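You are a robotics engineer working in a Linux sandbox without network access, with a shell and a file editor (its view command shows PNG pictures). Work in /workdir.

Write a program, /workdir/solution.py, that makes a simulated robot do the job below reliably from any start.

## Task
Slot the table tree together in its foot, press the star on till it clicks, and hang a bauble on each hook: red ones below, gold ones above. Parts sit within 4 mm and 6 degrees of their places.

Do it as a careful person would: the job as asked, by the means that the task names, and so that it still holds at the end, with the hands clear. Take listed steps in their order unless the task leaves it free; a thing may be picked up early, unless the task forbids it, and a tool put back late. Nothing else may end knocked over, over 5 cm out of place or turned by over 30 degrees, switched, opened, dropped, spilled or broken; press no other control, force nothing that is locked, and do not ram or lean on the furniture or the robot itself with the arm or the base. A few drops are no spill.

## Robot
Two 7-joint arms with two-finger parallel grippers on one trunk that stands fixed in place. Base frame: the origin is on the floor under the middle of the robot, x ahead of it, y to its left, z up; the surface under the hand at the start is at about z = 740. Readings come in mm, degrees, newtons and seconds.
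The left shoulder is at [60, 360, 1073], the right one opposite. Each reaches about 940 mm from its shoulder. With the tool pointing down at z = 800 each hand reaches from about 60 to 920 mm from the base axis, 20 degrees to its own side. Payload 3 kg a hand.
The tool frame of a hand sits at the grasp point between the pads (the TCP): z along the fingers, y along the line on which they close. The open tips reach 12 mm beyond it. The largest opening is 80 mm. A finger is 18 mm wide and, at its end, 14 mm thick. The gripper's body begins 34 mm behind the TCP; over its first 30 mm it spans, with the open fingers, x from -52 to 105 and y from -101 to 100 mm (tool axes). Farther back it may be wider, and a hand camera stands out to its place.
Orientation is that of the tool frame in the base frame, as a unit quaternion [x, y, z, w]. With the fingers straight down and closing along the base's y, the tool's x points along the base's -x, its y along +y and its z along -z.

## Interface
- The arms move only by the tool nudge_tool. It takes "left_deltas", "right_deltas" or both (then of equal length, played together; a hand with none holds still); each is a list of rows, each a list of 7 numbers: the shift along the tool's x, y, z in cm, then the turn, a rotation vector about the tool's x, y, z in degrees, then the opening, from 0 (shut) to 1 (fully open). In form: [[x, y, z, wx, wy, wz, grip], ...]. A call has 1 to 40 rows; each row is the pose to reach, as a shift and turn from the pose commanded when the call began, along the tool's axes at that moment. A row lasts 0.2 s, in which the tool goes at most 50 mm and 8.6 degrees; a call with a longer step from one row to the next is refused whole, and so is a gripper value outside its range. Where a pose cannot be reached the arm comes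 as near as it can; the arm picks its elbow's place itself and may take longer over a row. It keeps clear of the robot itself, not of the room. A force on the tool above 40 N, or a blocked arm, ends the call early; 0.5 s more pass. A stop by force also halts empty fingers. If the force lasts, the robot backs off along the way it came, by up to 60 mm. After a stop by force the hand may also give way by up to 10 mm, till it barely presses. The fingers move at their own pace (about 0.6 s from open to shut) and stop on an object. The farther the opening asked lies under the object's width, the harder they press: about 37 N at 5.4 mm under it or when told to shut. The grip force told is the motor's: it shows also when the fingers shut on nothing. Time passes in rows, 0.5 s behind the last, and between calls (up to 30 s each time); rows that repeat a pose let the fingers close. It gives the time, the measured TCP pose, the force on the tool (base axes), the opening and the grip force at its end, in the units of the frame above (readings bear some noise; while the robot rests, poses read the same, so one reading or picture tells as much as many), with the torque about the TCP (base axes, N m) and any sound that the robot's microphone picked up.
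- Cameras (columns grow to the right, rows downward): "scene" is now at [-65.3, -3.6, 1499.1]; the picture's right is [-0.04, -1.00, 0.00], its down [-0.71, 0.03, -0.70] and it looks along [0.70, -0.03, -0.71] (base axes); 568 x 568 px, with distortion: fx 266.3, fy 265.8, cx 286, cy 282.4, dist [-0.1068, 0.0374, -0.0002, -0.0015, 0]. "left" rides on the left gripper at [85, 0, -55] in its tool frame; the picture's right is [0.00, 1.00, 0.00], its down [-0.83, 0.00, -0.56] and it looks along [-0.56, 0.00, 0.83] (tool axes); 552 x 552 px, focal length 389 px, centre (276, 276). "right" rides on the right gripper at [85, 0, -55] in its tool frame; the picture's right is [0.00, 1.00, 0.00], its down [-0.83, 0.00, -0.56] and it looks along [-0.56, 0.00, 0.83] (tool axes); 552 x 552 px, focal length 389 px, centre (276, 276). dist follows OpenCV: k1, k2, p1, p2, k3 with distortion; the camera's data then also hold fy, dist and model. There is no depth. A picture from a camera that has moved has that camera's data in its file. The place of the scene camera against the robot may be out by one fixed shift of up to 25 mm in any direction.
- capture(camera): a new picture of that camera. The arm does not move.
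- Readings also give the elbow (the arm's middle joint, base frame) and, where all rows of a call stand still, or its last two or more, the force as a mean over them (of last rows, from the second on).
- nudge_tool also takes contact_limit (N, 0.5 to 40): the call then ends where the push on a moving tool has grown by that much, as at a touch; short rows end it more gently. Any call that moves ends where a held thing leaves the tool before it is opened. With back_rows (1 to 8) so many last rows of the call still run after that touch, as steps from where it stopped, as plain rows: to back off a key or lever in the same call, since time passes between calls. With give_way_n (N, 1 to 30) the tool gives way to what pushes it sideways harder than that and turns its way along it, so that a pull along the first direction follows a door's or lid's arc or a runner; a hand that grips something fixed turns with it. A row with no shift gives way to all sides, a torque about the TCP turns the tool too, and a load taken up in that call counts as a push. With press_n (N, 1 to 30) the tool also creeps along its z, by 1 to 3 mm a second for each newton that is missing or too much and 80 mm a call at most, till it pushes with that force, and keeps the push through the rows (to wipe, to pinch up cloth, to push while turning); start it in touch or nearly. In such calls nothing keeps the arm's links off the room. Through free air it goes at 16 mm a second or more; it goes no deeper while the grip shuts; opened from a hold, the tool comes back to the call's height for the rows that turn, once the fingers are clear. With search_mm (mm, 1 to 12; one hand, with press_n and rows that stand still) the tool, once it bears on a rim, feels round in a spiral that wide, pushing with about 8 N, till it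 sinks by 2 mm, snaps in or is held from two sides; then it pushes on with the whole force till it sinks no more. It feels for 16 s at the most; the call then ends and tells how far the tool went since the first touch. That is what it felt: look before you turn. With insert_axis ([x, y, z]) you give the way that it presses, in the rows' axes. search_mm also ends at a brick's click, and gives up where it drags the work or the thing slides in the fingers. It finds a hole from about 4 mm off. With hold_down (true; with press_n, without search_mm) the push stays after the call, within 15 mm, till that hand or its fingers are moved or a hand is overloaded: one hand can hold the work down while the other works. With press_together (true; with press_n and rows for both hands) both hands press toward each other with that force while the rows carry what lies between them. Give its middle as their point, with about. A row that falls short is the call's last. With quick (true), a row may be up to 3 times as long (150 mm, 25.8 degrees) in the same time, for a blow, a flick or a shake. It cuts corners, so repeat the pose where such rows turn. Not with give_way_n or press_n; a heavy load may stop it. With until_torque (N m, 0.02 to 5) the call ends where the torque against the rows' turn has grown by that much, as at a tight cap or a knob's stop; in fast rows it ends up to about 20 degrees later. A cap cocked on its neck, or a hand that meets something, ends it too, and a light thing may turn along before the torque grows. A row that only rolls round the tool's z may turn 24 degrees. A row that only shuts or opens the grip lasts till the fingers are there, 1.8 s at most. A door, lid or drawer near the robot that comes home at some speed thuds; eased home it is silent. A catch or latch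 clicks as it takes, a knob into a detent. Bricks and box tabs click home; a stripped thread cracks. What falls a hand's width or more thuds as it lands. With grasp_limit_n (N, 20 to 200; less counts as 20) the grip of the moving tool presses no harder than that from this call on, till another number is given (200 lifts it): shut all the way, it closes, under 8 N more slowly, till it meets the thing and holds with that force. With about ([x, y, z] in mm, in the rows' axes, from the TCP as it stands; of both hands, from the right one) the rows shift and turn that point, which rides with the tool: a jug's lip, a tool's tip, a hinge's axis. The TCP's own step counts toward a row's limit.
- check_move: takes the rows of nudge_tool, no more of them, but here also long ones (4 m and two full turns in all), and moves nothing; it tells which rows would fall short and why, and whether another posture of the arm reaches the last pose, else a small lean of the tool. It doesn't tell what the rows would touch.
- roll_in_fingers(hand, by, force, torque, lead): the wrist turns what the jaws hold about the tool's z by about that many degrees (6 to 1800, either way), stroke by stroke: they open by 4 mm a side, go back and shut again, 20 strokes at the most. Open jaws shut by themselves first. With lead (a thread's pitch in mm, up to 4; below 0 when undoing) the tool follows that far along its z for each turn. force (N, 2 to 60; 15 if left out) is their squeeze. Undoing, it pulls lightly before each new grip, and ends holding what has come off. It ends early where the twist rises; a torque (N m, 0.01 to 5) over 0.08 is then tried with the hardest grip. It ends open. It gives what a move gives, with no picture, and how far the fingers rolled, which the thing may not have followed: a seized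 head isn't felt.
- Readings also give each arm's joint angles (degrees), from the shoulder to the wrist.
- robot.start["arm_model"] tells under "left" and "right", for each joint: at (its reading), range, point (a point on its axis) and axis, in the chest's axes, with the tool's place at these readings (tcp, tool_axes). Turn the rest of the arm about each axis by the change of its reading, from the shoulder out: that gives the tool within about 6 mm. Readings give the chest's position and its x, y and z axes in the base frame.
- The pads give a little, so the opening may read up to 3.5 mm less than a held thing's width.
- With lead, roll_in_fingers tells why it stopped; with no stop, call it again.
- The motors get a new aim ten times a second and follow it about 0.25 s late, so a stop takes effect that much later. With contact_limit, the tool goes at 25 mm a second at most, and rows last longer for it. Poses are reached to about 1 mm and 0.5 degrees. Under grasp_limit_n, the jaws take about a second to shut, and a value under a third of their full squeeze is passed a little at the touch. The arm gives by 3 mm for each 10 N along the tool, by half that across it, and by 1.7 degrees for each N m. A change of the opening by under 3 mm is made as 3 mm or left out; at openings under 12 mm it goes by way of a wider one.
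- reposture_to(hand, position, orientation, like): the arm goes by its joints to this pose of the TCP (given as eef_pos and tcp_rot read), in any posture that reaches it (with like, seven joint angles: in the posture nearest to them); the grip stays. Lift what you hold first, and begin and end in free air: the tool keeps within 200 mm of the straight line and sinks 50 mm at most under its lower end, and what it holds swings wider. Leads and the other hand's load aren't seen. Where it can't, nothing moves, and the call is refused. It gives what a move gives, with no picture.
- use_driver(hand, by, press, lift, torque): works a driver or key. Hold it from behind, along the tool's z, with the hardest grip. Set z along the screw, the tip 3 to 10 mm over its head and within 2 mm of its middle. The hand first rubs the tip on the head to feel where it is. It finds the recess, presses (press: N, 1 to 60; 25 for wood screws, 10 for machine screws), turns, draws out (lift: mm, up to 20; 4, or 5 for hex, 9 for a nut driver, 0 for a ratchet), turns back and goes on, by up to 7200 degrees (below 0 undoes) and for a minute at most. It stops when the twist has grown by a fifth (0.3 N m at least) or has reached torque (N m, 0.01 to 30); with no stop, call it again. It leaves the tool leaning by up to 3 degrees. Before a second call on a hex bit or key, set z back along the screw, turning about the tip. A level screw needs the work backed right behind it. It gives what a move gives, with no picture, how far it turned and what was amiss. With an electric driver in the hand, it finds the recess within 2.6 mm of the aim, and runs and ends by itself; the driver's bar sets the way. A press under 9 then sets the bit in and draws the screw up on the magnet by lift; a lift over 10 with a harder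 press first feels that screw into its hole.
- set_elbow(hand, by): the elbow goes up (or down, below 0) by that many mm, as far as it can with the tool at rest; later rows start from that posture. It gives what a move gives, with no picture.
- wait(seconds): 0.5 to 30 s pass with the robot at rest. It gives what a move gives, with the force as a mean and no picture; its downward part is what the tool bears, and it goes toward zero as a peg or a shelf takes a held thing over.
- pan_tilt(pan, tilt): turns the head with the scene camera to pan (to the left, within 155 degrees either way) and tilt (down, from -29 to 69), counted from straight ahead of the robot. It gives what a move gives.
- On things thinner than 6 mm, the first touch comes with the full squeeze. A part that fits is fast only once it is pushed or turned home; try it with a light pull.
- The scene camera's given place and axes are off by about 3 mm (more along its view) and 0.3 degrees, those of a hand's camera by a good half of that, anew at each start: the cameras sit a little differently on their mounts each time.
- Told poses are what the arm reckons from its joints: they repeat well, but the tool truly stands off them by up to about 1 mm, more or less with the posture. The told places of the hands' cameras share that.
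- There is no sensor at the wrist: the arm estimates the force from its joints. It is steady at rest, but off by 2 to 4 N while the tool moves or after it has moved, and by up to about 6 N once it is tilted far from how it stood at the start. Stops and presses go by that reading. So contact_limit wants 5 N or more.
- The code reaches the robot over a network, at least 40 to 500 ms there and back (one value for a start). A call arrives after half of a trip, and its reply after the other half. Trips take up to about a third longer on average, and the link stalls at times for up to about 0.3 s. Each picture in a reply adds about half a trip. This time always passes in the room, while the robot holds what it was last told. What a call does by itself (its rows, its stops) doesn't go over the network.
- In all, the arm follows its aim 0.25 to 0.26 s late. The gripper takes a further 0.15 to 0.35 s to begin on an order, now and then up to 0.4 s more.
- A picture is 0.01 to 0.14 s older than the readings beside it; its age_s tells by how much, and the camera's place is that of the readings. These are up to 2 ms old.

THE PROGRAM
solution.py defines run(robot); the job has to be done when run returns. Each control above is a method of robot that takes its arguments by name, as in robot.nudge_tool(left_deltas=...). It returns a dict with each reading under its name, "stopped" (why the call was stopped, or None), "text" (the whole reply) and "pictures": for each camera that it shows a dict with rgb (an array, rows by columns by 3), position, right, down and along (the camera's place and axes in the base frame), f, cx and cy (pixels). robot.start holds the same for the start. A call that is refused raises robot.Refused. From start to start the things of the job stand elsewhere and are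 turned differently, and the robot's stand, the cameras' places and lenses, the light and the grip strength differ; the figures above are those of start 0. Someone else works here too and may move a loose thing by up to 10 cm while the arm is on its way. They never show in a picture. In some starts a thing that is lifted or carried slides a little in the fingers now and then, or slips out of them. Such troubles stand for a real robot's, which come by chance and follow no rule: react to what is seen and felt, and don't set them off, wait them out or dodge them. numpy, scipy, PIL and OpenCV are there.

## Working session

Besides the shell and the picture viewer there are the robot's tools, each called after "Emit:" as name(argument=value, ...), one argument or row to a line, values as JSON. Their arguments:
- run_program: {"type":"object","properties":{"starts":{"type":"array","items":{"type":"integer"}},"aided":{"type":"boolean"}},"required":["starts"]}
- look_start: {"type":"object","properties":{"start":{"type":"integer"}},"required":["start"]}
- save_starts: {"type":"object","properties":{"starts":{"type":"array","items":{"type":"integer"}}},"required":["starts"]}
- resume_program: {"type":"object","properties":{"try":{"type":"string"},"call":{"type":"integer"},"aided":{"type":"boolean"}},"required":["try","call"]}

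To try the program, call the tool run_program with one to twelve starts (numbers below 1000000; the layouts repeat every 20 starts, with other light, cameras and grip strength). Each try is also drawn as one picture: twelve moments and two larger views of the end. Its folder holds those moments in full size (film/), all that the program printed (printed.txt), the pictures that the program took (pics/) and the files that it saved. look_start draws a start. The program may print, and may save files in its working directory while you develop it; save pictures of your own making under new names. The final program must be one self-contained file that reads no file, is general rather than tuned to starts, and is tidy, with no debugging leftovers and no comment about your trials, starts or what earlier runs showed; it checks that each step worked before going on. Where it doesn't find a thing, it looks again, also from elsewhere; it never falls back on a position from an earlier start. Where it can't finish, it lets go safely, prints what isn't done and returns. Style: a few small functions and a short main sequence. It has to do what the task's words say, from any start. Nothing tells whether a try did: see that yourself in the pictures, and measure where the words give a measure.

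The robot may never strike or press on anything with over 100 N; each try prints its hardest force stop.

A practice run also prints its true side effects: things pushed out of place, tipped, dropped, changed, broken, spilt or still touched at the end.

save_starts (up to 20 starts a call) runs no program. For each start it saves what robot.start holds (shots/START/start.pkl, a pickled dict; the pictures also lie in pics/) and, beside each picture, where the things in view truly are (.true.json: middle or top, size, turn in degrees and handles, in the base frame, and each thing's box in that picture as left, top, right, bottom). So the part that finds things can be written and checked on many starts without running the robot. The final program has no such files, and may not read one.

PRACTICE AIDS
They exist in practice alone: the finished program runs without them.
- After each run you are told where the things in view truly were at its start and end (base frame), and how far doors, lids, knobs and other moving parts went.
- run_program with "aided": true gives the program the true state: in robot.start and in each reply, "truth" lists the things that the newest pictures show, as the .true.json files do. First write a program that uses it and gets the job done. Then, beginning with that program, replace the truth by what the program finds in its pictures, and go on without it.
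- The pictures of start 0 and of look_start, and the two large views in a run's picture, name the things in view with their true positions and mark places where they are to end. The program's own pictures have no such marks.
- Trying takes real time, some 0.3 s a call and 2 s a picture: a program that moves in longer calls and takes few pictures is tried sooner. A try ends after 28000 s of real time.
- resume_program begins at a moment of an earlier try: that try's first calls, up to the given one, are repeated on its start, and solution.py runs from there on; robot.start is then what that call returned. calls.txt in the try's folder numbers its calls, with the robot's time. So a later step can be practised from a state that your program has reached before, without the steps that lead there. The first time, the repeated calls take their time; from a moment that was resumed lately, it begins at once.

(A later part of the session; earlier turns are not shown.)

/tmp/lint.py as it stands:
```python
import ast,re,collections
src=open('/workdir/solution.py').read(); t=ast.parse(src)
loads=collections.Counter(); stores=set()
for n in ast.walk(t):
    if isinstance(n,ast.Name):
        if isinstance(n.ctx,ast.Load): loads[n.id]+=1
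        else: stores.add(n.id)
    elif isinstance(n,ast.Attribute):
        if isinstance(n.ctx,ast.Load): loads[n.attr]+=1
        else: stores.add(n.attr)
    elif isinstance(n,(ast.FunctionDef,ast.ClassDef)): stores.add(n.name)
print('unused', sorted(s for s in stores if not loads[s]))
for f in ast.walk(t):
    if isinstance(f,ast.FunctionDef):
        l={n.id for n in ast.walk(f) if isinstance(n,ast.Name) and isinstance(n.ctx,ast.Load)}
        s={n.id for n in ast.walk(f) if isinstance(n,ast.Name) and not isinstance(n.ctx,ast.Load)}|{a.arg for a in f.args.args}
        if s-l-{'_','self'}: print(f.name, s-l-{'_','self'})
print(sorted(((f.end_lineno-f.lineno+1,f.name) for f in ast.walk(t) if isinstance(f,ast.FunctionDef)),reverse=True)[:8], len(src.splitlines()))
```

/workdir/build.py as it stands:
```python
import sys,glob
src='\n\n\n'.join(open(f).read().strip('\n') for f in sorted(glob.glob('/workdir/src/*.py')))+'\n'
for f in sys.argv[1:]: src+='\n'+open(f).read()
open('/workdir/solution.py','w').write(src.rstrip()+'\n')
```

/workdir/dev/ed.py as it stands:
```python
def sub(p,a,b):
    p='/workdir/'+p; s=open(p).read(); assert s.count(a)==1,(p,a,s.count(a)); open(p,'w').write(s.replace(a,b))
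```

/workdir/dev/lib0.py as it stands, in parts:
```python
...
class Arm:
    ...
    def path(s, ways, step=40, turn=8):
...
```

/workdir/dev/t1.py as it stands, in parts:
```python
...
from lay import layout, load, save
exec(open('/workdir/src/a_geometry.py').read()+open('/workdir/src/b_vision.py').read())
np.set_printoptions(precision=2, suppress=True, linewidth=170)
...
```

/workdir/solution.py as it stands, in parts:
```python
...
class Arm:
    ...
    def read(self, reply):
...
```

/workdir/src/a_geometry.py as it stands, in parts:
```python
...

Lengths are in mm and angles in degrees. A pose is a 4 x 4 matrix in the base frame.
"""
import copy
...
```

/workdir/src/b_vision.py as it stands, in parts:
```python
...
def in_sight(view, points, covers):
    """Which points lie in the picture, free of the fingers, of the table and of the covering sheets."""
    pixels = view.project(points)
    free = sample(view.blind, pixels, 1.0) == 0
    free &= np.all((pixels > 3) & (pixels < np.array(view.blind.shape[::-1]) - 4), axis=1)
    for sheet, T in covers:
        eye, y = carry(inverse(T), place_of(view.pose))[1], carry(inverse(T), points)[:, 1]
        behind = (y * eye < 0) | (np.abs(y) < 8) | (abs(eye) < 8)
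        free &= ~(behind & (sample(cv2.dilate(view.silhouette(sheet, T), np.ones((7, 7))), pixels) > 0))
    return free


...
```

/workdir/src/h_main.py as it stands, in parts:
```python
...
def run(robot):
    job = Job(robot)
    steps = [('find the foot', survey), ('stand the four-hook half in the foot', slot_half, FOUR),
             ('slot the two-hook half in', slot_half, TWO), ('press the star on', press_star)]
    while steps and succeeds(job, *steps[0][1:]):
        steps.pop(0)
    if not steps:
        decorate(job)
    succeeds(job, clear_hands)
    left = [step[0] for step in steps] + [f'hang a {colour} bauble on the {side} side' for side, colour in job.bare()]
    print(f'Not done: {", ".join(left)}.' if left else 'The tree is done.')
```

```bash
cd /workdir && python - <<'E'
exec(open('/workdir/dev/ed.py').read())
sub('src/a_geometry.py','''
Lengths are in mm and angles in degrees.''','''
The parts are found by fitting their outlines to pictures of the hand cameras. The left hand slots the halves into the
foot; the right one presses the star on, turns each side of the tree toward itself and hangs the baubles. Each step is
checked, and done afresh if it went wrong; a part that has slipped is looked for and picked up again.

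Lengths are in mm and angles in degrees.''')
sub('src/b_vision.py','free of the fingers, of the table and of the covering sheets','free of what is hidden there and of the covering sheets')
sub('src/h_main.py',"('find the foot', survey)","('find the parts', survey)")
E
python build.py && awk 'length>120' solution.py; python /tmp/lint.py; grep -n "print(\|open(\|pickle\|truth\|imwrite" solution.py; grep -n "#" solution.py | grep -v -- "----" | cut -c1-150; cp solution.py final_candidate3.py; md5sum solution.py
```

```text
unused ['_', '__init__', 'run']
[(33, 'trace'), (33, 'fit'), (29, 'guess_poses'), (26, 'spot_sheets'), (26, 'move_tree'), (25, 'hand_over'), (24, 'take_bauble'), (24, 'stand_bauble')] 1897
1868:            print(f'{step.__name__}: {trouble}')
1897:    print(f'Not done: {", ".join(left)}.' if left else 'The tree is done.')
195:# A half's frame lies under the middle of its trunk, with x toward its hooks.
207:# The rack's frame lies under its middle, level with the floor of its slots.
212:# The foot's frame lies in the middle of its cross, level with the floor of its slots.
219:# The star's frame lies under its socket; a bauble's lies in its ball, with x along its ring's axis.
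229:# The board's frame lies in the middle of its top.
235:# A model is a list of shapes, each with its pose in the thing's frame.
533:# The way to the wall behind the table, and how far the hand may go that way at each height, past reels and a shelf.
536:# The wrist's middle joint sits behind the TCP and beside the tool's axis. Up to its limit it may be on any side.
547:# The gripper's body, its back, its camera, the box across from that, and the wrist; then a finger of the shut hand.
1811ef0d119c8def99a4032fc04eda5a  solution.py
```

Emit:
run_program(
  starts=[2000,2001,2002,2003,2004,2005,2006,2007,2008,2009],
)

```text
start 2000: the program ran to its end; ended at 734 s after 502 calls; force stops 0; side effects: none; picture: runs/107_start2000/film.png
truly, at the start (base frame, mm): tree foot middle [730.0, -47.0, 750.0], turned -164.0 degrees; four-hook tree half middle [837.0, 201.0, 844.0], turned -131.0 degrees; two-hook tree half middle [791.0, 270.0, 850.0], turned -131.0 degrees; hanging bauble middle [489.0, -111.0, 776.0], turned -122.0 degrees; hanging bauble middle [508.0, -194.0, 776.0], turned -122.0 degrees; hanging bauble middle [457.0, -162.0, 776.0], turned -122.0 degrees; hanging bauble middle [540.0, -143.0, 776.0], turned -122.0 degrees; hanging bauble middle [426.0, -213.0, 776.0], turned -122.0 degrees; hanging bauble middle [477.0, -245.0, 776.0], turned -122.0 degrees; tree star middle [559.0, -226.0, 785.0], turned 148.0 degrees; bauble board middle [508.0, -194.0, 751.0], turned -122.0 degrees; tree board middle [818.0, 240.0, 748.0], turned -131.0 degrees
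truly, at the end (base frame, mm): tree foot middle [718.0, -33.0, 750.0], turned -165.0 degrees; four-hook tree half middle [718.0, -33.0, 846.0], turned -164.0 degrees; two-hook tree half middle [716.0, -23.0, 852.0], turned 105.0 degrees; hanging bauble middle [647.0, -54.0, 795.0], turned -164.0 degrees; hanging bauble middle [699.0, 39.0, 795.0], turned 105.0 degrees; hanging bauble middle [702.0, 27.0, 855.0], turned 105.0 degrees; hanging bauble middle [659.0, -50.0, 855.0], turned -162.0 degrees; hanging bauble middle [794.0, -11.0, 795.0], turned 17.0 degrees; hanging bauble middle [779.0, -15.0, 855.0], turned 16.0 degrees; tree star middle [718.0, -33.0, 975.0], turned 74.0 degrees; bauble board middle [509.0, -194.0, 751.0], turned -122.0 degrees
The tree is done.

start 2001: the program ran to its end; ended at 785 s after 523 calls; force stops 0; side effects: none; picture: runs/107_start2001/film.png
truly, at the start (base frame, mm): tree foot middle [702.0, 13.0, 750.0], turned -148.0 degrees; four-hook tree half middle [923.0, 104.0, 844.0], turned -153.0 degrees; two-hook tree half middle [905.0, 185.0, 850.0], turned -153.0 degrees; hanging bauble middle [460.0, -58.0, 776.0], turned -99.0 degrees; hanging bauble middle [510.0, -126.0, 776.0], turned -99.0 degrees; hanging bauble middle [451.0, -117.0, 776.0], turned -99.0 degrees; hanging bauble middle [520.0, -67.0, 776.0], turned -99.0 degrees; hanging bauble middle [442.0, -176.0, 776.0], turned -99.0 degrees; hanging bauble middle [501.0, -185.0, 776.0], turned -99.0 degrees; tree star middle [570.0, -135.0, 785.0], turned 171.0 degrees; bauble board middle [510.0, -126.0, 751.0], turned -99.0 degrees
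truly, at the end (base frame, mm): tree foot middle [699.0, 15.0, 750.0], turned -143.0 degrees; four-hook tree half middle [699.0, 15.0, 846.0], turned -143.0 degrees; two-hook tree half middle [693.0, 23.0, 852.0], turned 127.0 degrees; hanging bauble middle [654.0, 76.0, 795.0], turned 127.0 degrees; hanging bauble middle [638.0, -32.0, 795.0], turned -142.0 degrees; hanging bauble middle [748.0, 53.0, 855.0], turned 38.0 degrees; hanging bauble middle [649.0, -24.0, 855.0], turned -141.0 degrees; hanging bauble middle [759.0, 61.0, 795.0], turned 38.0 degrees; hanging bauble middle [661.0, 66.0, 855.0], turned 127.0 degrees; tree star middle [699.0, 15.0, 975.0], turned 85.0 degrees; bauble board middle [510.0, -126.0, 751.0], turned -99.0 degrees
The tree is done.

start 2002: the program ran to its end; ended at 829 s after 529 calls; force stops 0; side effects: none; picture: runs/107_start2002/film.png
truly, at the start (base frame, mm): tree foot middle [706.0, 0.0, 750.0], turned -141.0 degrees; four-hook tree half middle [789.0, 175.0, 844.0], turned -149.0 degrees; two-hook tree half middle [766.0, 254.0, 850.0], turned -149.0 degrees; hanging bauble middle [485.0, -49.0, 776.0], turned -129.0 degrees; hanging bauble middle [493.0, -134.0, 776.0], turned -129.0 degrees; hanging bauble middle [447.0, -96.0, 776.0], turned -129.0 degrees; hanging bauble middle [531.0, -88.0, 776.0], turned -129.0 degrees; hanging bauble middle [408.0, -142.0, 776.0], turned -129.0 degrees; hanging bauble middle [455.0, -180.0, 776.0], turned -129.0 degrees; tree star middle [539.0, -172.0, 785.0], turned 141.0 degrees; bauble board middle [493.0, -134.0, 751.0], turned -129.0 degrees; tree board middle [782.0, 217.0, 748.0], turned -149.0 degrees
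truly, at the end (base frame, mm): tree foot middle [704.0, -2.0, 750.0], turned -142.0 degrees; four-hook tree half middle [704.0, -2.0, 846.0], turned -141.0 degrees; two-hook tree half middle [698.0, 6.0, 852.0], turned 127.0 degrees; hanging bauble middle [645.0, -50.0, 795.0], turned -141.0 degrees; hanging bauble middle [658.0, 58.0, 795.0], turned 127.0 degrees; hanging bauble middle [665.0, 47.0, 855.0], turned 127.0 degrees; hanging bauble middle [656.0, -41.0, 855.0], turned -142.0 degrees; hanging bauble middle [765.0, 47.0, 795.0], turned 40.0 degrees; hanging bauble middle [752.0, 36.0, 855.0], turned 41.0 degrees; tree star middle [704.0, -2.0, 975.0], turned 77.0 degrees; bauble board middle [493.0, -134.0, 751.0], turned -129.0 degrees
The tree is done.

start 2003: the program ran to its end; ended at 795 s after 511 calls; force stops 0; side effects: none; picture: runs/107_start2003/film.png
truly, at the start (base frame, mm): tree foot middle [754.0, 6.0, 750.0], turned -130.0 degrees; four-hook tree half middle [846.0, 214.0, 844.0], turned -116.0 degrees; two-hook tree half middle [784.0, 268.0, 850.0], turned -116.0 degrees; hanging bauble middle [422.0, -43.0, 776.0], turned -119.0 degrees; hanging bauble middle [445.0, -125.0, 776.0], turned -119.0 degrees; hanging bauble middle [393.0, -95.0, 776.0], turned -119.0 degrees; hanging bauble middle [474.0, -73.0, 776.0], turned -119.0 degrees; hanging bauble middle [363.0, -148.0, 776.0], turned -119.0 degrees; hanging bauble middle [415.0, -177.0, 776.0], turned -119.0 degrees; tree star middle [497.0, -155.0, 785.0], turned 151.0 degrees; bauble board middle [445.0, -125.0, 751.0], turned -119.0 degrees; tree board middle [818.0, 246.0, 748.0], turned -116.0 degrees
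truly, at the end (base frame, mm): tree foot middle [751.0, 6.0, 750.0], turned -148.0 degrees; four-hook tree half middle [751.0, 6.0, 846.0], turned -148.0 degrees; two-hook tree half middle [746.0, 15.0, 852.0], turned 121.0 degrees; hanging bauble middle [688.0, -34.0, 795.0], turned -148.0 degrees; hanging bauble middle [711.0, 71.0, 795.0], turned 121.0 degrees; hanging bauble middle [719.0, 58.0, 855.0], turned 121.0 degrees; hanging bauble middle [697.0, -28.0, 855.0], turned -148.0 degrees; hanging bauble middle [815.0, 46.0, 795.0], turned 33.0 degrees; hanging bauble middle [805.0, 40.0, 855.0], turned 33.0 degrees; tree star middle [751.0, 6.0, 975.0], turned 59.0 degrees; bauble board middle [445.0, -125.0, 751.0], turned -119.0 degrees
The tree is done.

start 2004: the program ran to its end; ended at 982 s after 553 calls; force stops 0; side effects: none; picture: runs/107_start2004/film.png
truly, at the start (base frame, mm): tree foot middle [722.0, 8.0, 750.0], turned -146.0 degrees; four-hook tree half middle [858.0, 118.0, 844.0], turned -167.0 degrees; two-hook tree half middle [861.0, 201.0, 850.0], turned -167.0 degrees; hanging bauble middle [605.0, -95.0, 776.0], turned -154.0 degrees; hanging bauble middle [577.0, -175.0, 776.0], turned -154.0 degrees; hanging bauble middle [551.0, -121.0, 776.0], turned -154.0 degrees; hanging bauble middle [631.0, -149.0, 776.0], turned -154.0 degrees; hanging bauble middle [497.0, -147.0, 776.0], turned -154.0 degrees; hanging bauble middle [523.0, -201.0, 776.0], turned -154.0 degrees; tree star middle [604.0, -229.0, 785.0], turned 116.0 degrees; bauble board middle [577.0, -175.0, 751.0], turned -154.0 degrees
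truly, at the end (base frame, mm): tree foot middle [719.0, 8.0, 750.0], turned -146.0 degrees; four-hook tree half middle [719.0, 8.0, 846.0], turned -146.0 degrees; two-hook tree half middle [713.0, 18.0, 852.0], turned 124.0 degrees; hanging bauble middle [656.0, -34.0, 795.0], turned -146.0 degrees; hanging bauble middle [676.0, 73.0, 795.0], turned 124.0 degrees; hanging bauble middle [684.0, 62.0, 855.0], turned 124.0 degrees; hanging bauble middle [667.0, -26.0, 855.0], turned -147.0 degrees; hanging bauble middle [782.0, 50.0, 795.0], turned 34.0 degrees; hanging bauble middle [770.0, 43.0, 855.0], turned 33.0 degrees; tree star middle [719.0, 9.0, 975.0], turned 79.0 degrees; bauble board middle [577.0, -175.0, 751.0], turned -154.0 degrees
The tree is done.

start 2005: the program ran to its end; ended at 836 s after 517 calls; force stops 0; side effects: none; picture: runs/107_start2005/film.png
truly, at the start (base frame, mm): tree foot middle [700.0, 18.0, 750.0], turned -148.0 degrees; four-hook tree half middle [871.0, 138.0, 844.0], turned -164.0 degrees; two-hook tree half middle [869.0, 220.0, 850.0], turned -164.0 degrees; hanging bauble middle [501.0, -26.0, 776.0], turned -150.0 degrees; hanging bauble middle [479.0, -108.0, 776.0], turned -150.0 degrees; hanging bauble middle [449.0, -56.0, 776.0], turned -150.0 degrees; hanging bauble middle [531.0, -79.0, 776.0], turned -150.0 degrees; hanging bauble middle [397.0, -86.0, 776.0], turned -150.0 degrees; hanging bauble middle [426.0, -138.0, 776.0], turned -150.0 degrees; tree star middle [508.0, -160.0, 785.0], turned 120.0 degrees; bauble board middle [479.0, -108.0, 751.0], turned -150.0 degrees
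truly, at the end (base frame, mm): tree foot middle [700.0, 21.0, 750.0], turned -140.0 degrees; four-hook tree half middle [700.0, 21.0, 846.0], turned -140.0 degrees; two-hook tree half middle [693.0, 29.0, 852.0], turned 129.0 degrees; hanging bauble middle [641.0, -29.0, 795.0], turned -138.0 degrees; hanging bauble middle [652.0, 79.0, 795.0], turned 129.0 degrees; hanging bauble middle [661.0, 68.0, 855.0], turned 129.0 degrees; hanging bauble middle [653.0, -19.0, 855.0], turned -140.0 degrees; hanging bauble middle [757.0, 69.0, 795.0], turned 42.0 degrees; hanging bauble middle [747.0, 60.0, 855.0], turned 41.0 degrees; tree star middle [700.0, 20.0, 975.0], turned 88.0 degrees; bauble board middle [479.0, -108.0, 751.0], turned -150.0 degrees
The tree is done.

start 2006: the program ran to its end; ended at 910 s after 579 calls; force stops 0; side effects: none; picture: runs/107_start2006/film.png
truly, at the start (base frame, mm): tree foot middle [709.0, -24.0, 750.0], turned -155.0 degrees; four-hook tree half middle [836.0, 122.0, 844.0], turned -165.0 degrees; two-hook tree half middle [835.0, 205.0, 850.0], turned -165.0 degrees; hanging bauble middle [515.0, -55.0, 776.0], turned -120.0 degrees; hanging bauble middle [538.0, -136.0, 776.0], turned -120.0 degrees; hanging bauble middle [486.0, -107.0, 776.0], turned -120.0 degrees; hanging bauble middle [567.0, -84.0, 776.0], turned -120.0 degrees; hanging bauble middle [456.0, -159.0, 776.0], turned -120.0 degrees; hanging bauble middle [508.0, -189.0, 776.0], turned -120.0 degrees; tree star middle [590.0, -166.0, 785.0], turned 150.0 degrees; bauble board middle [538.0, -136.0, 751.0], turned -120.0 degrees; tree board middle [840.0, 165.0, 748.0], turned -165.0 degrees
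truly, at the end (base frame, mm): tree foot middle [711.0, -23.0, 750.0], turned -146.0 degrees; four-hook tree half middle [712.0, -23.0, 846.0], turned -146.0 degrees; two-hook tree half middle [706.0, -14.0, 852.0], turned 124.0 degrees; hanging bauble middle [649.0, -65.0, 795.0], turned -149.0 degrees; hanging bauble middle [670.0, 38.0, 795.0], turned 122.0 degrees; hanging bauble middle [678.0, 26.0, 855.0], turned 123.0 degrees; hanging bauble middle [663.0, -56.0, 855.0], turned -144.0 degrees; hanging bauble middle [775.0, 19.0, 795.0], turned 34.0 degrees; hanging bauble middle [762.0, 10.0, 855.0], turned 34.0 degrees; tree star middle [712.0, -23.0, 975.0], turned 86.0 degrees; bauble board middle [538.0, -136.0, 751.0], turned -120.0 degrees
The tree is done.

start 2007: the program ran to its end; ended at 784 s after 552 calls; force stops 0; side effects: none; picture: runs/107_start2007/film.png
truly, at the start (base frame, mm): tree foot middle [677.0, 4.0, 750.0], turned -114.0 degrees; four-hook tree half middle [930.0, 73.0, 844.0], turned -146.0 degrees; two-hook tree half middle [904.0, 152.0, 850.0], turned -146.0 degrees; hanging bauble middle [525.0, -77.0, 776.0], turned -118.0 degrees; hanging bauble middle [549.0, -158.0, 776.0], turned -118.0 degrees; hanging bauble middle [496.0, -130.0, 776.0], turned -118.0 degrees; hanging bauble middle [577.0, -105.0, 776.0], turned -118.0 degrees; hanging bauble middle [468.0, -182.0, 776.0], turned -118.0 degrees; hanging bauble middle [521.0, -211.0, 776.0], turned -118.0 degrees; tree star middle [602.0, -187.0, 785.0], turned 152.0 degrees; bauble board middle [549.0, -158.0, 751.0], turned -118.0 degrees
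truly, at the end (base frame, mm): tree foot middle [677.0, 4.0, 750.0], turned -116.0 degrees; four-hook tree half middle [677.0, 4.0, 846.0], turned -116.0 degrees; two-hook tree half middle [668.0, 8.0, 852.0], turned 154.0 degrees; hanging bauble middle [644.0, -63.0, 795.0], turned -116.0 degrees; hanging bauble middle [610.0, 36.0, 795.0], turned 154.0 degrees; hanging bauble middle [620.0, 31.0, 855.0], turned 154.0 degrees; hanging bauble middle [650.0, -52.0, 855.0], turned -114.0 degrees; hanging bauble middle [711.0, 72.0, 795.0], turned 64.0 degrees; hanging bauble middle [705.0, 60.0, 855.0], turned 64.0 degrees; tree star middle [678.0, 4.0, 975.0], turned 78.0 degrees; bauble board middle [549.0, -158.0, 751.0], turned -118.0 degrees
The tree is done.

start 2008: the program ran to its end; ended at 841 s after 536 calls; force stops 0; side effects: none; picture: runs/107_start2008/film.png
truly, at the start (base frame, mm): tree foot middle [713.0, -28.0, 750.0], turned -129.0 degrees; four-hook tree half middle [886.0, 95.0, 844.0], turned -146.0 degrees; two-hook tree half middle [859.0, 173.0, 850.0], turned -146.0 degrees; hanging bauble middle [422.0, -13.0, 776.0], turned -133.0 degrees; hanging bauble middle [426.0, -98.0, 776.0], turned -133.0 degrees; hanging bauble middle [382.0, -57.0, 776.0], turned -133.0 degrees; hanging bauble middle [466.0, -54.0, 776.0], turned -133.0 degrees; hanging bauble middle [341.0, -101.0, 776.0], turned -133.0 degrees; hanging bauble middle [385.0, -142.0, 776.0], turned -133.0 degrees; tree star middle [470.0, -138.0, 785.0], turned 137.0 degrees; bauble board middle [426.0, -98.0, 751.0], turned -133.0 degrees
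truly, at the end (base frame, mm): tree foot middle [711.0, -26.0, 750.0], turned -143.0 degrees; four-hook tree half middle [711.0, -26.0, 846.0], turned -143.0 degrees; two-hook tree half middle [705.0, -17.0, 852.0], turned 127.0 degrees; hanging bauble middle [651.0, -73.0, 796.0], turned -144.0 degrees; hanging bauble middle [666.0, 36.0, 795.0], turned 126.0 degrees; hanging bauble middle [676.0, 22.0, 855.0], turned 126.0 degrees; hanging bauble middle [662.0, -64.0, 855.0], turned -143.0 degrees; hanging bauble middle [772.0, 21.0, 795.0], turned 39.0 degrees; hanging bauble middle [762.0, 13.0, 855.0], turned 37.0 degrees; tree star middle [712.0, -26.0, 975.0], turned 62.0 degrees; bauble board middle [426.0, -98.0, 751.0], turned -133.0 degrees
The tree is done.

start 2009: the program ran to its end; ended at 847 s after 535 calls; force stops 0; side effects: none; picture: runs/107_start2009/film.png
truly, at the start (base frame, mm): tree foot middle [733.0, 24.0, 750.0], turned -152.0 degrees; four-hook tree half middle [926.0, 101.0, 844.0], turned -127.0 degrees; two-hook tree half middle [875.0, 166.0, 850.0], turned -127.0 degrees; hanging bauble middle [506.0, -48.0, 776.0], turned -141.0 degrees; hanging bauble middle [497.0, -133.0, 776.0], turned -141.0 degrees; hanging bauble middle [459.0, -86.0, 776.0], turned -141.0 degrees; hanging bauble middle [544.0, -95.0, 776.0], turned -141.0 degrees; hanging bauble middle [412.0, -123.0, 776.0], turned -141.0 degrees; hanging bauble middle [450.0, -170.0, 776.0], turned -141.0 degrees; tree star middle [534.0, -180.0, 785.0], turned 129.0 degrees; bauble board middle [497.0, -133.0, 751.0], turned -141.0 degrees; tree board middle [904.0, 138.0, 748.0], turned -127.0 degrees
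truly, at the end (base frame, mm): tree foot middle [731.0, 24.0, 750.0], turned -161.0 degrees; four-hook tree half middle [731.0, 24.0, 846.0], turned -161.0 degrees; two-hook tree half middle [728.0, 34.0, 852.0], turned 108.0 degrees; hanging bauble middle [661.0, 0.0, 795.0], turned -161.0 degrees; hanging bauble middle [707.0, 95.0, 795.0], turned 108.0 degrees; hanging bauble middle [711.0, 82.0, 855.0], turned 108.0 degrees; hanging bauble middle [673.0, 4.0, 855.0], turned -160.0 degrees; hanging bauble middle [804.0, 49.0, 795.0], turned 20.0 degrees; hanging bauble middle [789.0, 44.0, 855.0], turned 19.0 degrees; tree star middle [731.0, 24.0, 975.0], turned 69.0 degrees; bauble board middle [497.0, -133.0, 751.0], turned -141.0 degrees
The tree is done.
```

Emit:
run_program(
  starts=[2010,2011,2012,2013,2014,2015,2016,2017,2018,2019],
)

```text
start 2010: the program ran to its end; ended at 839 s after 538 calls; force stops 0; side effects: none; picture: runs/108_start2010/film.png
truly, at the start (base frame, mm): tree foot middle [728.0, -25.0, 750.0], turned -120.0 degrees; four-hook tree half middle [843.0, 180.0, 844.0], turned -138.0 degrees; two-hook tree half middle [806.0, 254.0, 850.0], turned -138.0 degrees; hanging bauble middle [451.0, -23.0, 776.0], turned -142.0 degrees; hanging bauble middle [440.0, -107.0, 776.0], turned -142.0 degrees; hanging bauble middle [403.0, -59.0, 776.0], turned -142.0 degrees; hanging bauble middle [488.0, -70.0, 776.0], turned -142.0 degrees; hanging bauble middle [356.0, -96.0, 776.0], turned -142.0 degrees; hanging bauble middle [393.0, -143.0, 776.0], turned -142.0 degrees; tree star middle [477.0, -154.0, 785.0], turned 128.0 degrees; bauble board middle [440.0, -107.0, 751.0], turned -142.0 degrees
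truly, at the end (base frame, mm): tree foot middle [726.0, -30.0, 750.0], turned -122.0 degrees; four-hook tree half middle [726.0, -30.0, 846.0], turned -123.0 degrees; two-hook tree half middle [717.0, -24.0, 852.0], turned 149.0 degrees; hanging bauble middle [685.0, -94.0, 795.0], turned -123.0 degrees; hanging bauble middle [663.0, 9.0, 795.0], turned 149.0 degrees; hanging bauble middle [672.0, 4.0, 855.0], turned 149.0 degrees; hanging bauble middle [693.0, -82.0, 855.0], turned -123.0 degrees; hanging bauble middle [767.0, 34.0, 795.0], turned 57.0 degrees; hanging bauble middle [759.0, 21.0, 855.0], turned 57.0 degrees; tree star middle [726.0, -30.0, 975.0], turned 76.0 degrees; bauble board middle [440.0, -107.0, 751.0], turned -143.0 degrees
The tree is done.

start 2011: the program ran to its end; ended at 910 s after 576 calls; force stops 0; side effects: none; picture: runs/108_start2011/film.png
truly, at the start (base frame, mm): tree foot middle [728.0, -5.0, 750.0], turned -158.0 degrees; four-hook tree half middle [944.0, 93.0, 844.0], turned -105.0 degrees; two-hook tree half middle [872.0, 134.0, 850.0], turned -105.0 degrees; hanging bauble middle [528.0, -88.0, 776.0], turned -134.0 degrees; hanging bauble middle [530.0, -173.0, 776.0], turned -134.0 degrees; hanging bauble middle [487.0, -132.0, 776.0], turned -134.0 degrees; hanging bauble middle [572.0, -130.0, 776.0], turned -134.0 degrees; hanging bauble middle [445.0, -175.0, 776.0], turned -134.0 degrees; hanging bauble middle [489.0, -216.0, 776.0], turned -134.0 degrees; tree star middle [574.0, -214.0, 785.0], turned 136.0 degrees; bauble board middle [530.0, -173.0, 751.0], turned -134.0 degrees; tree board middle [909.0, 119.0, 748.0], turned -105.0 degrees
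truly, at the end (base frame, mm): tree foot middle [727.0, -2.0, 750.0], turned -158.0 degrees; four-hook tree half middle [727.0, -2.0, 846.0], turned -158.0 degrees; two-hook tree half middle [723.0, 9.0, 852.0], turned 111.0 degrees; hanging bauble middle [658.0, -30.0, 795.0], turned -157.0 degrees; hanging bauble middle [699.0, 69.0, 795.0], turned 112.0 degrees; hanging bauble middle [705.0, 55.0, 855.0], turned 112.0 degrees; hanging bauble middle [671.0, -25.0, 855.0], turned -158.0 degrees; hanging bauble middle [796.0, 27.0, 795.0], turned 22.0 degrees; hanging bauble middle [783.0, 21.0, 855.0], turned 22.0 degrees; tree star middle [727.0, -1.0, 975.0], turned 78.0 degrees; bauble board middle [530.0, -173.0, 751.0], turned -134.0 degrees
The tree is done.

start 2012: the program ran to its end; ended at 768 s after 532 calls; force stops 0; side effects: none; picture: runs/108_start2012/film.png
truly, at the start (base frame, mm): tree foot middle [701.0, -38.0, 750.0], turned -162.0 degrees; four-hook tree half middle [861.0, 140.0, 844.0], turned -111.0 degrees; two-hook tree half middle [794.0, 189.0, 850.0], turned -111.0 degrees; hanging bauble middle [474.0, 2.0, 776.0], turned -134.0 degrees; hanging bauble middle [475.0, -83.0, 776.0], turned -134.0 degrees; hanging bauble middle [432.0, -41.0, 776.0], turned -134.0 degrees; hanging bauble middle [517.0, -40.0, 776.0], turned -134.0 degrees; hanging bauble middle [390.0, -84.0, 776.0], turned -134.0 degrees; hanging bauble middle [433.0, -126.0, 776.0], turned -134.0 degrees; tree star middle [518.0, -125.0, 785.0], turned 136.0 degrees; bauble board middle [475.0, -83.0, 751.0], turned -134.0 degrees; tree board middle [829.0, 169.0, 748.0], turned -111.0 degrees
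truly, at the end (base frame, mm): tree foot middle [705.0, -38.0, 750.0], turned -163.0 degrees; four-hook tree half middle [704.0, -38.0, 846.0], turned -163.0 degrees; two-hook tree half middle [701.0, -28.0, 852.0], turned 106.0 degrees; hanging bauble middle [631.0, -61.0, 795.0], turned -163.0 degrees; hanging bauble middle [682.0, 36.0, 795.0], turned 106.0 degrees; hanging bauble middle [686.0, 21.0, 855.0], turned 106.0 degrees; hanging bauble middle [645.0, -56.0, 855.0], turned -163.0 degrees; hanging bauble middle [776.0, -16.0, 795.0], turned 17.0 degrees; hanging bauble middle [764.0, -20.0, 855.0], turned 17.0 degrees; tree star middle [704.0, -38.0, 975.0], turned 76.0 degrees; bauble board middle [475.0, -83.0, 751.0], turned -134.0 degrees
The tree is done.

start 2013: the program ran to its end; ended at 802 s after 517 calls; force stops 0; side effects: none; picture: runs/108_start2013/film.png
truly, at the start (base frame, mm): tree foot middle [679.0, -4.0, 750.0], turned -113.0 degrees; four-hook tree half middle [840.0, 127.0, 844.0], turned -161.0 degrees; two-hook tree half middle [834.0, 210.0, 850.0], turned -161.0 degrees; hanging bauble middle [484.0, -48.0, 776.0], turned -115.0 degrees; hanging bauble middle [512.0, -127.0, 776.0], turned -115.0 degrees; hanging bauble middle [458.0, -102.0, 776.0], turned -115.0 degrees; hanging bauble middle [538.0, -73.0, 776.0], turned -115.0 degrees; hanging bauble middle [432.0, -156.0, 776.0], turned -115.0 degrees; hanging bauble middle [487.0, -182.0, 776.0], turned -115.0 degrees; tree star middle [567.0, -153.0, 785.0], turned 155.0 degrees; bauble board middle [512.0, -127.0, 751.0], turned -115.0 degrees; tree board middle [842.0, 170.0, 748.0], turned -161.0 degrees
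truly, at the end (base frame, mm): tree foot middle [677.0, -4.0, 750.0], turned -115.0 degrees; four-hook tree half middle [677.0, -4.0, 846.0], turned -115.0 degrees; two-hook tree half middle [667.0, 1.0, 852.0], turned 156.0 degrees; hanging bauble middle [645.0, -72.0, 795.0], turned -115.0 degrees; hanging bauble middle [608.0, 27.0, 795.0], turned 156.0 degrees; hanging bauble middle [621.0, 21.0, 855.0], turned 155.0 degrees; hanging bauble middle [651.0, -58.0, 855.0], turned -115.0 degrees; hanging bauble middle [709.0, 64.0, 795.0], turned 65.0 degrees; hanging bauble middle [704.0, 53.0, 855.0], turned 65.0 degrees; tree star middle [677.0, -4.0, 975.0], turned 78.0 degrees; bauble board middle [512.0, -128.0, 751.0], turned -115.0 degrees
The tree is done.

start 2014: the program ran to its end; ended at 783 s after 544 calls; force stops 0; side effects: none; picture: runs/108_start2014/film.png
truly, at the start (base frame, mm): tree foot middle [723.0, -13.0, 750.0], turned -137.0 degrees; four-hook tree half middle [851.0, 167.0, 844.0], turned -100.0 degrees; two-hook tree half middle [776.0, 202.0, 850.0], turned -100.0 degrees; hanging bauble middle [553.0, -22.0, 776.0], turned -145.0 degrees; hanging bauble middle [538.0, -106.0, 776.0], turned -145.0 degrees; hanging bauble middle [504.0, -57.0, 776.0], turned -145.0 degrees; hanging bauble middle [587.0, -71.0, 776.0], turned -145.0 degrees; hanging bauble middle [455.0, -92.0, 776.0], turned -145.0 degrees; hanging bauble middle [489.0, -141.0, 776.0], turned -145.0 degrees; tree star middle [573.0, -155.0, 785.0], turned 125.0 degrees; tree board middle [815.0, 190.0, 748.0], turned -100.0 degrees; bauble board middle [538.0, -106.0, 751.0], turned -145.0 degrees
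truly, at the end (base frame, mm): tree foot middle [724.0, -12.0, 750.0], turned -138.0 degrees; four-hook tree half middle [724.0, -13.0, 846.0], turned -138.0 degrees; two-hook tree half middle [717.0, -5.0, 852.0], turned 132.0 degrees; hanging bauble middle [668.0, -63.0, 795.0], turned -138.0 degrees; hanging bauble middle [674.0, 43.0, 795.0], turned 132.0 degrees; hanging bauble middle [682.0, 34.0, 855.0], turned 132.0 degrees; hanging bauble middle [679.0, -53.0, 855.0], turned -138.0 degrees; hanging bauble middle [781.0, 38.0, 795.0], turned 42.0 degrees; hanging bauble middle [771.0, 29.0, 855.0], turned 42.0 degrees; tree star middle [724.0, -13.0, 975.0], turned 76.0 degrees; bauble board middle [538.0, -106.0, 751.0], turned -145.0 degrees
The tree is done.

start 2015: the program ran to its end; ended at 803 s after 528 calls; force stops 0; side effects: none; picture: runs/108_start2015/film.png
truly, at the start (base frame, mm): tree foot middle [741.0, 5.0, 750.0], turned -133.0 degrees; four-hook tree half middle [865.0, 196.0, 844.0], turned -105.0 degrees; two-hook tree half middle [793.0, 238.0, 850.0], turned -105.0 degrees; hanging bauble middle [565.0, -89.0, 776.0], turned -172.0 degrees; hanging bauble middle [514.0, -157.0, 776.0], turned -172.0 degrees; hanging bauble middle [506.0, -98.0, 776.0], turned -172.0 degrees; hanging bauble middle [574.0, -148.0, 776.0], turned -172.0 degrees; hanging bauble middle [446.0, -107.0, 776.0], turned -172.0 degrees; hanging bauble middle [455.0, -166.0, 776.0], turned -172.0 degrees; tree star middle [523.0, -217.0, 785.0], turned 98.0 degrees; tree board middle [831.0, 222.0, 748.0], turned -105.0 degrees; bauble board middle [514.0, -157.0, 751.0], turned -172.0 degrees
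truly, at the end (base frame, mm): tree foot middle [742.0, 6.0, 750.0], turned -146.0 degrees; four-hook tree half middle [742.0, 6.0, 846.0], turned -145.0 degrees; two-hook tree half middle [736.0, 15.0, 852.0], turned 123.0 degrees; hanging bauble middle [681.0, -37.0, 795.0], turned -145.0 degrees; hanging bauble middle [700.0, 71.0, 795.0], turned 123.0 degrees; hanging bauble middle [709.0, 57.0, 855.0], turned 123.0 degrees; hanging bauble middle [692.0, -29.0, 855.0], turned -145.0 degrees; hanging bauble middle [804.0, 48.0, 795.0], turned 35.0 degrees; hanging bauble middle [793.0, 41.0, 855.0], turned 35.0 degrees; tree star middle [742.0, 6.0, 975.0], turned 65.0 degrees; bauble board middle [514.0, -157.0, 751.0], turned -172.0 degrees
The tree is done.

start 2016: the program ran to its end; ended at 808 s after 520 calls; force stops 0; side effects: none; picture: runs/108_start2016/film.png
truly, at the start (base frame, mm): tree foot middle [673.0, 7.0, 750.0], turned -137.0 degrees; four-hook tree half middle [903.0, 86.0, 844.0], turned -115.0 degrees; two-hook tree half middle [840.0, 140.0, 850.0], turned -115.0 degrees; hanging bauble middle [584.0, -61.0, 776.0], turned -149.0 degrees; hanging bauble middle [563.0, -143.0, 776.0], turned -149.0 degrees; hanging bauble middle [532.0, -92.0, 776.0], turned -149.0 degrees; hanging bauble middle [615.0, -113.0, 776.0], turned -149.0 degrees; hanging bauble middle [481.0, -123.0, 776.0], turned -149.0 degrees; hanging bauble middle [512.0, -174.0, 776.0], turned -149.0 degrees; tree star middle [594.0, -195.0, 785.0], turned 121.0 degrees; bauble board middle [563.0, -143.0, 751.0], turned -149.0 degrees; tree board middle [874.0, 118.0, 748.0], turned -115.0 degrees
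truly, at the end (base frame, mm): tree foot middle [671.0, 5.0, 750.0], turned -138.0 degrees; four-hook tree half middle [671.0, 5.0, 846.0], turned -137.0 degrees; two-hook tree half middle [664.0, 13.0, 852.0], turned 131.0 degrees; hanging bauble middle [616.0, -46.0, 795.0], turned -136.0 degrees; hanging bauble middle [621.0, 62.0, 795.0], turned 131.0 degrees; hanging bauble middle [631.0, 50.0, 855.0], turned 131.0 degrees; hanging bauble middle [624.0, -38.0, 855.0], turned -135.0 degrees; hanging bauble middle [726.0, 56.0, 795.0], turned 43.0 degrees; hanging bauble middle [716.0, 46.0, 855.0], turned 43.0 degrees; tree star middle [671.0, 5.0, 975.0], turned 80.0 degrees; bauble board middle [563.0, -143.0, 751.0], turned -149.0 degrees
The tree is done.

start 2017: the program ran to its end; ended at 825 s after 537 calls; force stops 0; side effects: none; picture: runs/108_start2017/film.png
truly, at the start (base frame, mm): tree foot middle [719.0, -28.0, 750.0], turned -116.0 degrees; four-hook tree half middle [836.0, 115.0, 844.0], turned -135.0 degrees; two-hook tree half middle [794.0, 187.0, 850.0], turned -135.0 degrees; hanging bauble middle [564.0, -138.0, 776.0], turned -149.0 degrees; hanging bauble middle [544.0, -220.0, 776.0], turned -149.0 degrees; hanging bauble middle [513.0, -169.0, 776.0], turned -149.0 degrees; hanging bauble middle [595.0, -189.0, 776.0], turned -149.0 degrees; hanging bauble middle [461.0, -200.0, 776.0], turned -149.0 degrees; hanging bauble middle [493.0, -251.0, 776.0], turned -149.0 degrees; tree star middle [575.0, -272.0, 785.0], turned 121.0 degrees; bauble board middle [544.0, -220.0, 751.0], turned -149.0 degrees; tree board middle [819.0, 155.0, 748.0], turned -135.0 degrees
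truly, at the end (base frame, mm): tree foot middle [715.0, -28.0, 750.0], turned -118.0 degrees; four-hook tree half middle [714.0, -29.0, 846.0], turned -118.0 degrees; two-hook tree half middle [705.0, -24.0, 852.0], turned 153.0 degrees; hanging bauble middle [679.0, -95.0, 795.0], turned -118.0 degrees; hanging bauble middle [647.0, 6.0, 795.0], turned 153.0 degrees; hanging bauble middle [660.0, -1.0, 855.0], turned 153.0 degrees; hanging bauble middle [685.0, -83.0, 855.0], turned -118.0 degrees; hanging bauble middle [750.0, 37.0, 795.0], turned 62.0 degrees; hanging bauble middle [743.0, 25.0, 855.0], turned 62.0 degrees; tree star middle [714.0, -29.0, 975.0], turned 75.0 degrees; bauble board middle [544.0, -220.0, 751.0], turned -149.0 degrees
The tree is done.

start 2018: the program ran to its end; ended at 950 s after 546 calls; force stops 0; side effects: none; picture: runs/108_start2018/film.png
truly, at the start (base frame, mm): tree foot middle [677.0, 27.0, 750.0], turned -146.0 degrees; four-hook tree half middle [910.0, 84.0, 844.0], turned -115.0 degrees; two-hook tree half middle [846.0, 137.0, 850.0], turned -115.0 degrees; hanging bauble middle [516.0, -98.0, 776.0], turned -145.0 degrees; hanging bauble middle [502.0, -182.0, 776.0], turned -145.0 degrees; hanging bauble middle [467.0, -133.0, 776.0], turned -145.0 degrees; hanging bauble middle [551.0, -147.0, 776.0], turned -145.0 degrees; hanging bauble middle [418.0, -168.0, 776.0], turned -145.0 degrees; hanging bauble middle [453.0, -217.0, 776.0], turned -145.0 degrees; tree star middle [537.0, -231.0, 785.0], turned 125.0 degrees; bauble board middle [502.0, -182.0, 751.0], turned -145.0 degrees; tree board middle [880.0, 115.0, 748.0], turned -115.0 degrees
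truly, at the end (base frame, mm): tree foot middle [676.0, 28.0, 750.0], turned -148.0 degrees; four-hook tree half middle [676.0, 28.0, 846.0], turned -148.0 degrees; two-hook tree half middle [670.0, 37.0, 852.0], turned 121.0 degrees; hanging bauble middle [612.0, -12.0, 795.0], turned -148.0 degrees; hanging bauble middle [637.0, 93.0, 795.0], turned 121.0 degrees; hanging bauble middle [644.0, 81.0, 855.0], turned 121.0 degrees; hanging bauble middle [623.0, -5.0, 855.0], turned -148.0 degrees; hanging bauble middle [741.0, 69.0, 795.0], turned 32.0 degrees; hanging bauble middle [729.0, 61.0, 855.0], turned 32.0 degrees; tree star middle [676.0, 28.0, 975.0], turned 78.0 degrees; bauble board middle [502.0, -182.0, 751.0], turned -145.0 degrees
The tree is done.

start 2019: the program ran to its end; ended at 775 s after 496 calls; force stops 0; side effects: none; picture: runs/108_start2019/film.png
truly, at the start (base frame, mm): tree foot middle [731.0, 2.0, 750.0], turned -169.0 degrees; four-hook tree half middle [848.0, 162.0, 844.0], turned -125.0 degrees; two-hook tree half middle [794.0, 225.0, 850.0], turned -125.0 degrees; hanging bauble middle [545.0, -33.0, 776.0], turned -133.0 degrees; hanging bauble middle [548.0, -118.0, 776.0], turned -133.0 degrees; hanging bauble middle [504.0, -77.0, 776.0], turned -133.0 degrees; hanging bauble middle [589.0, -74.0, 776.0], turned -133.0 degrees; hanging bauble middle [463.0, -120.0, 776.0], turned -133.0 degrees; hanging bauble middle [507.0, -161.0, 776.0], turned -133.0 degrees; tree star middle [592.0, -159.0, 785.0], turned 137.0 degrees; bauble board middle [548.0, -118.0, 751.0], turned -133.0 degrees; tree board middle [824.0, 198.0, 748.0], turned -125.0 degrees
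truly, at the end (base frame, mm): tree foot middle [729.0, -3.0, 750.0], turned -174.0 degrees; four-hook tree half middle [728.0, -3.0, 846.0], turned -175.0 degrees; two-hook tree half middle [727.0, 8.0, 852.0], turned 97.0 degrees; hanging bauble middle [653.0, -10.0, 795.0], turned -174.0 degrees; hanging bauble middle [720.0, 71.0, 795.0], turned 95.0 degrees; hanging bauble middle [721.0, 57.0, 855.0], turned 95.0 degrees; hanging bauble middle [667.0, -9.0, 855.0], turned -173.0 degrees; hanging bauble middle [804.0, 4.0, 795.0], turned 8.0 degrees; hanging bauble middle [790.0, 3.0, 855.0], turned 8.0 degrees; tree star middle [728.0, -3.0, 975.0], turned 75.0 degrees; bauble board middle [548.0, -118.0, 751.0], turned -133.0 degrees
The tree is done.
```

```bash
cd /workdir && python - <<'E'
import glob,cv2,os,numpy as np
T=[]
for d in sorted(glob.glob('runs/107_*')+glob.glob('runs/108_*')):
    f=max((p for p in glob.glob(d+'/pics/*left.png')),key=lambda p:int(os.path.basename(p).split('_')[0]))
    im=cv2.imread(f)[50:430,130:420].copy(); cv2.putText(im,d[-4:],(4,18),0,0.6,(255,0,0),2); T.append(im)
cv2.imwrite('/tmp/m.png',np.vstack([np.hstack(T[i:i+5]) for i in range(0,20,5)]))
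E
cat runs/10[78]_*/printed.txt | sort | uniq -c; md5sum solution.py runs/108_start2019/solution.py
```

```text
     20 The tree is done.
1811ef0d119c8def99a4032fc04eda5a  solution.py
1811ef0d119c8def99a4032fc04eda5a  runs/108_start2019/solution.py
```

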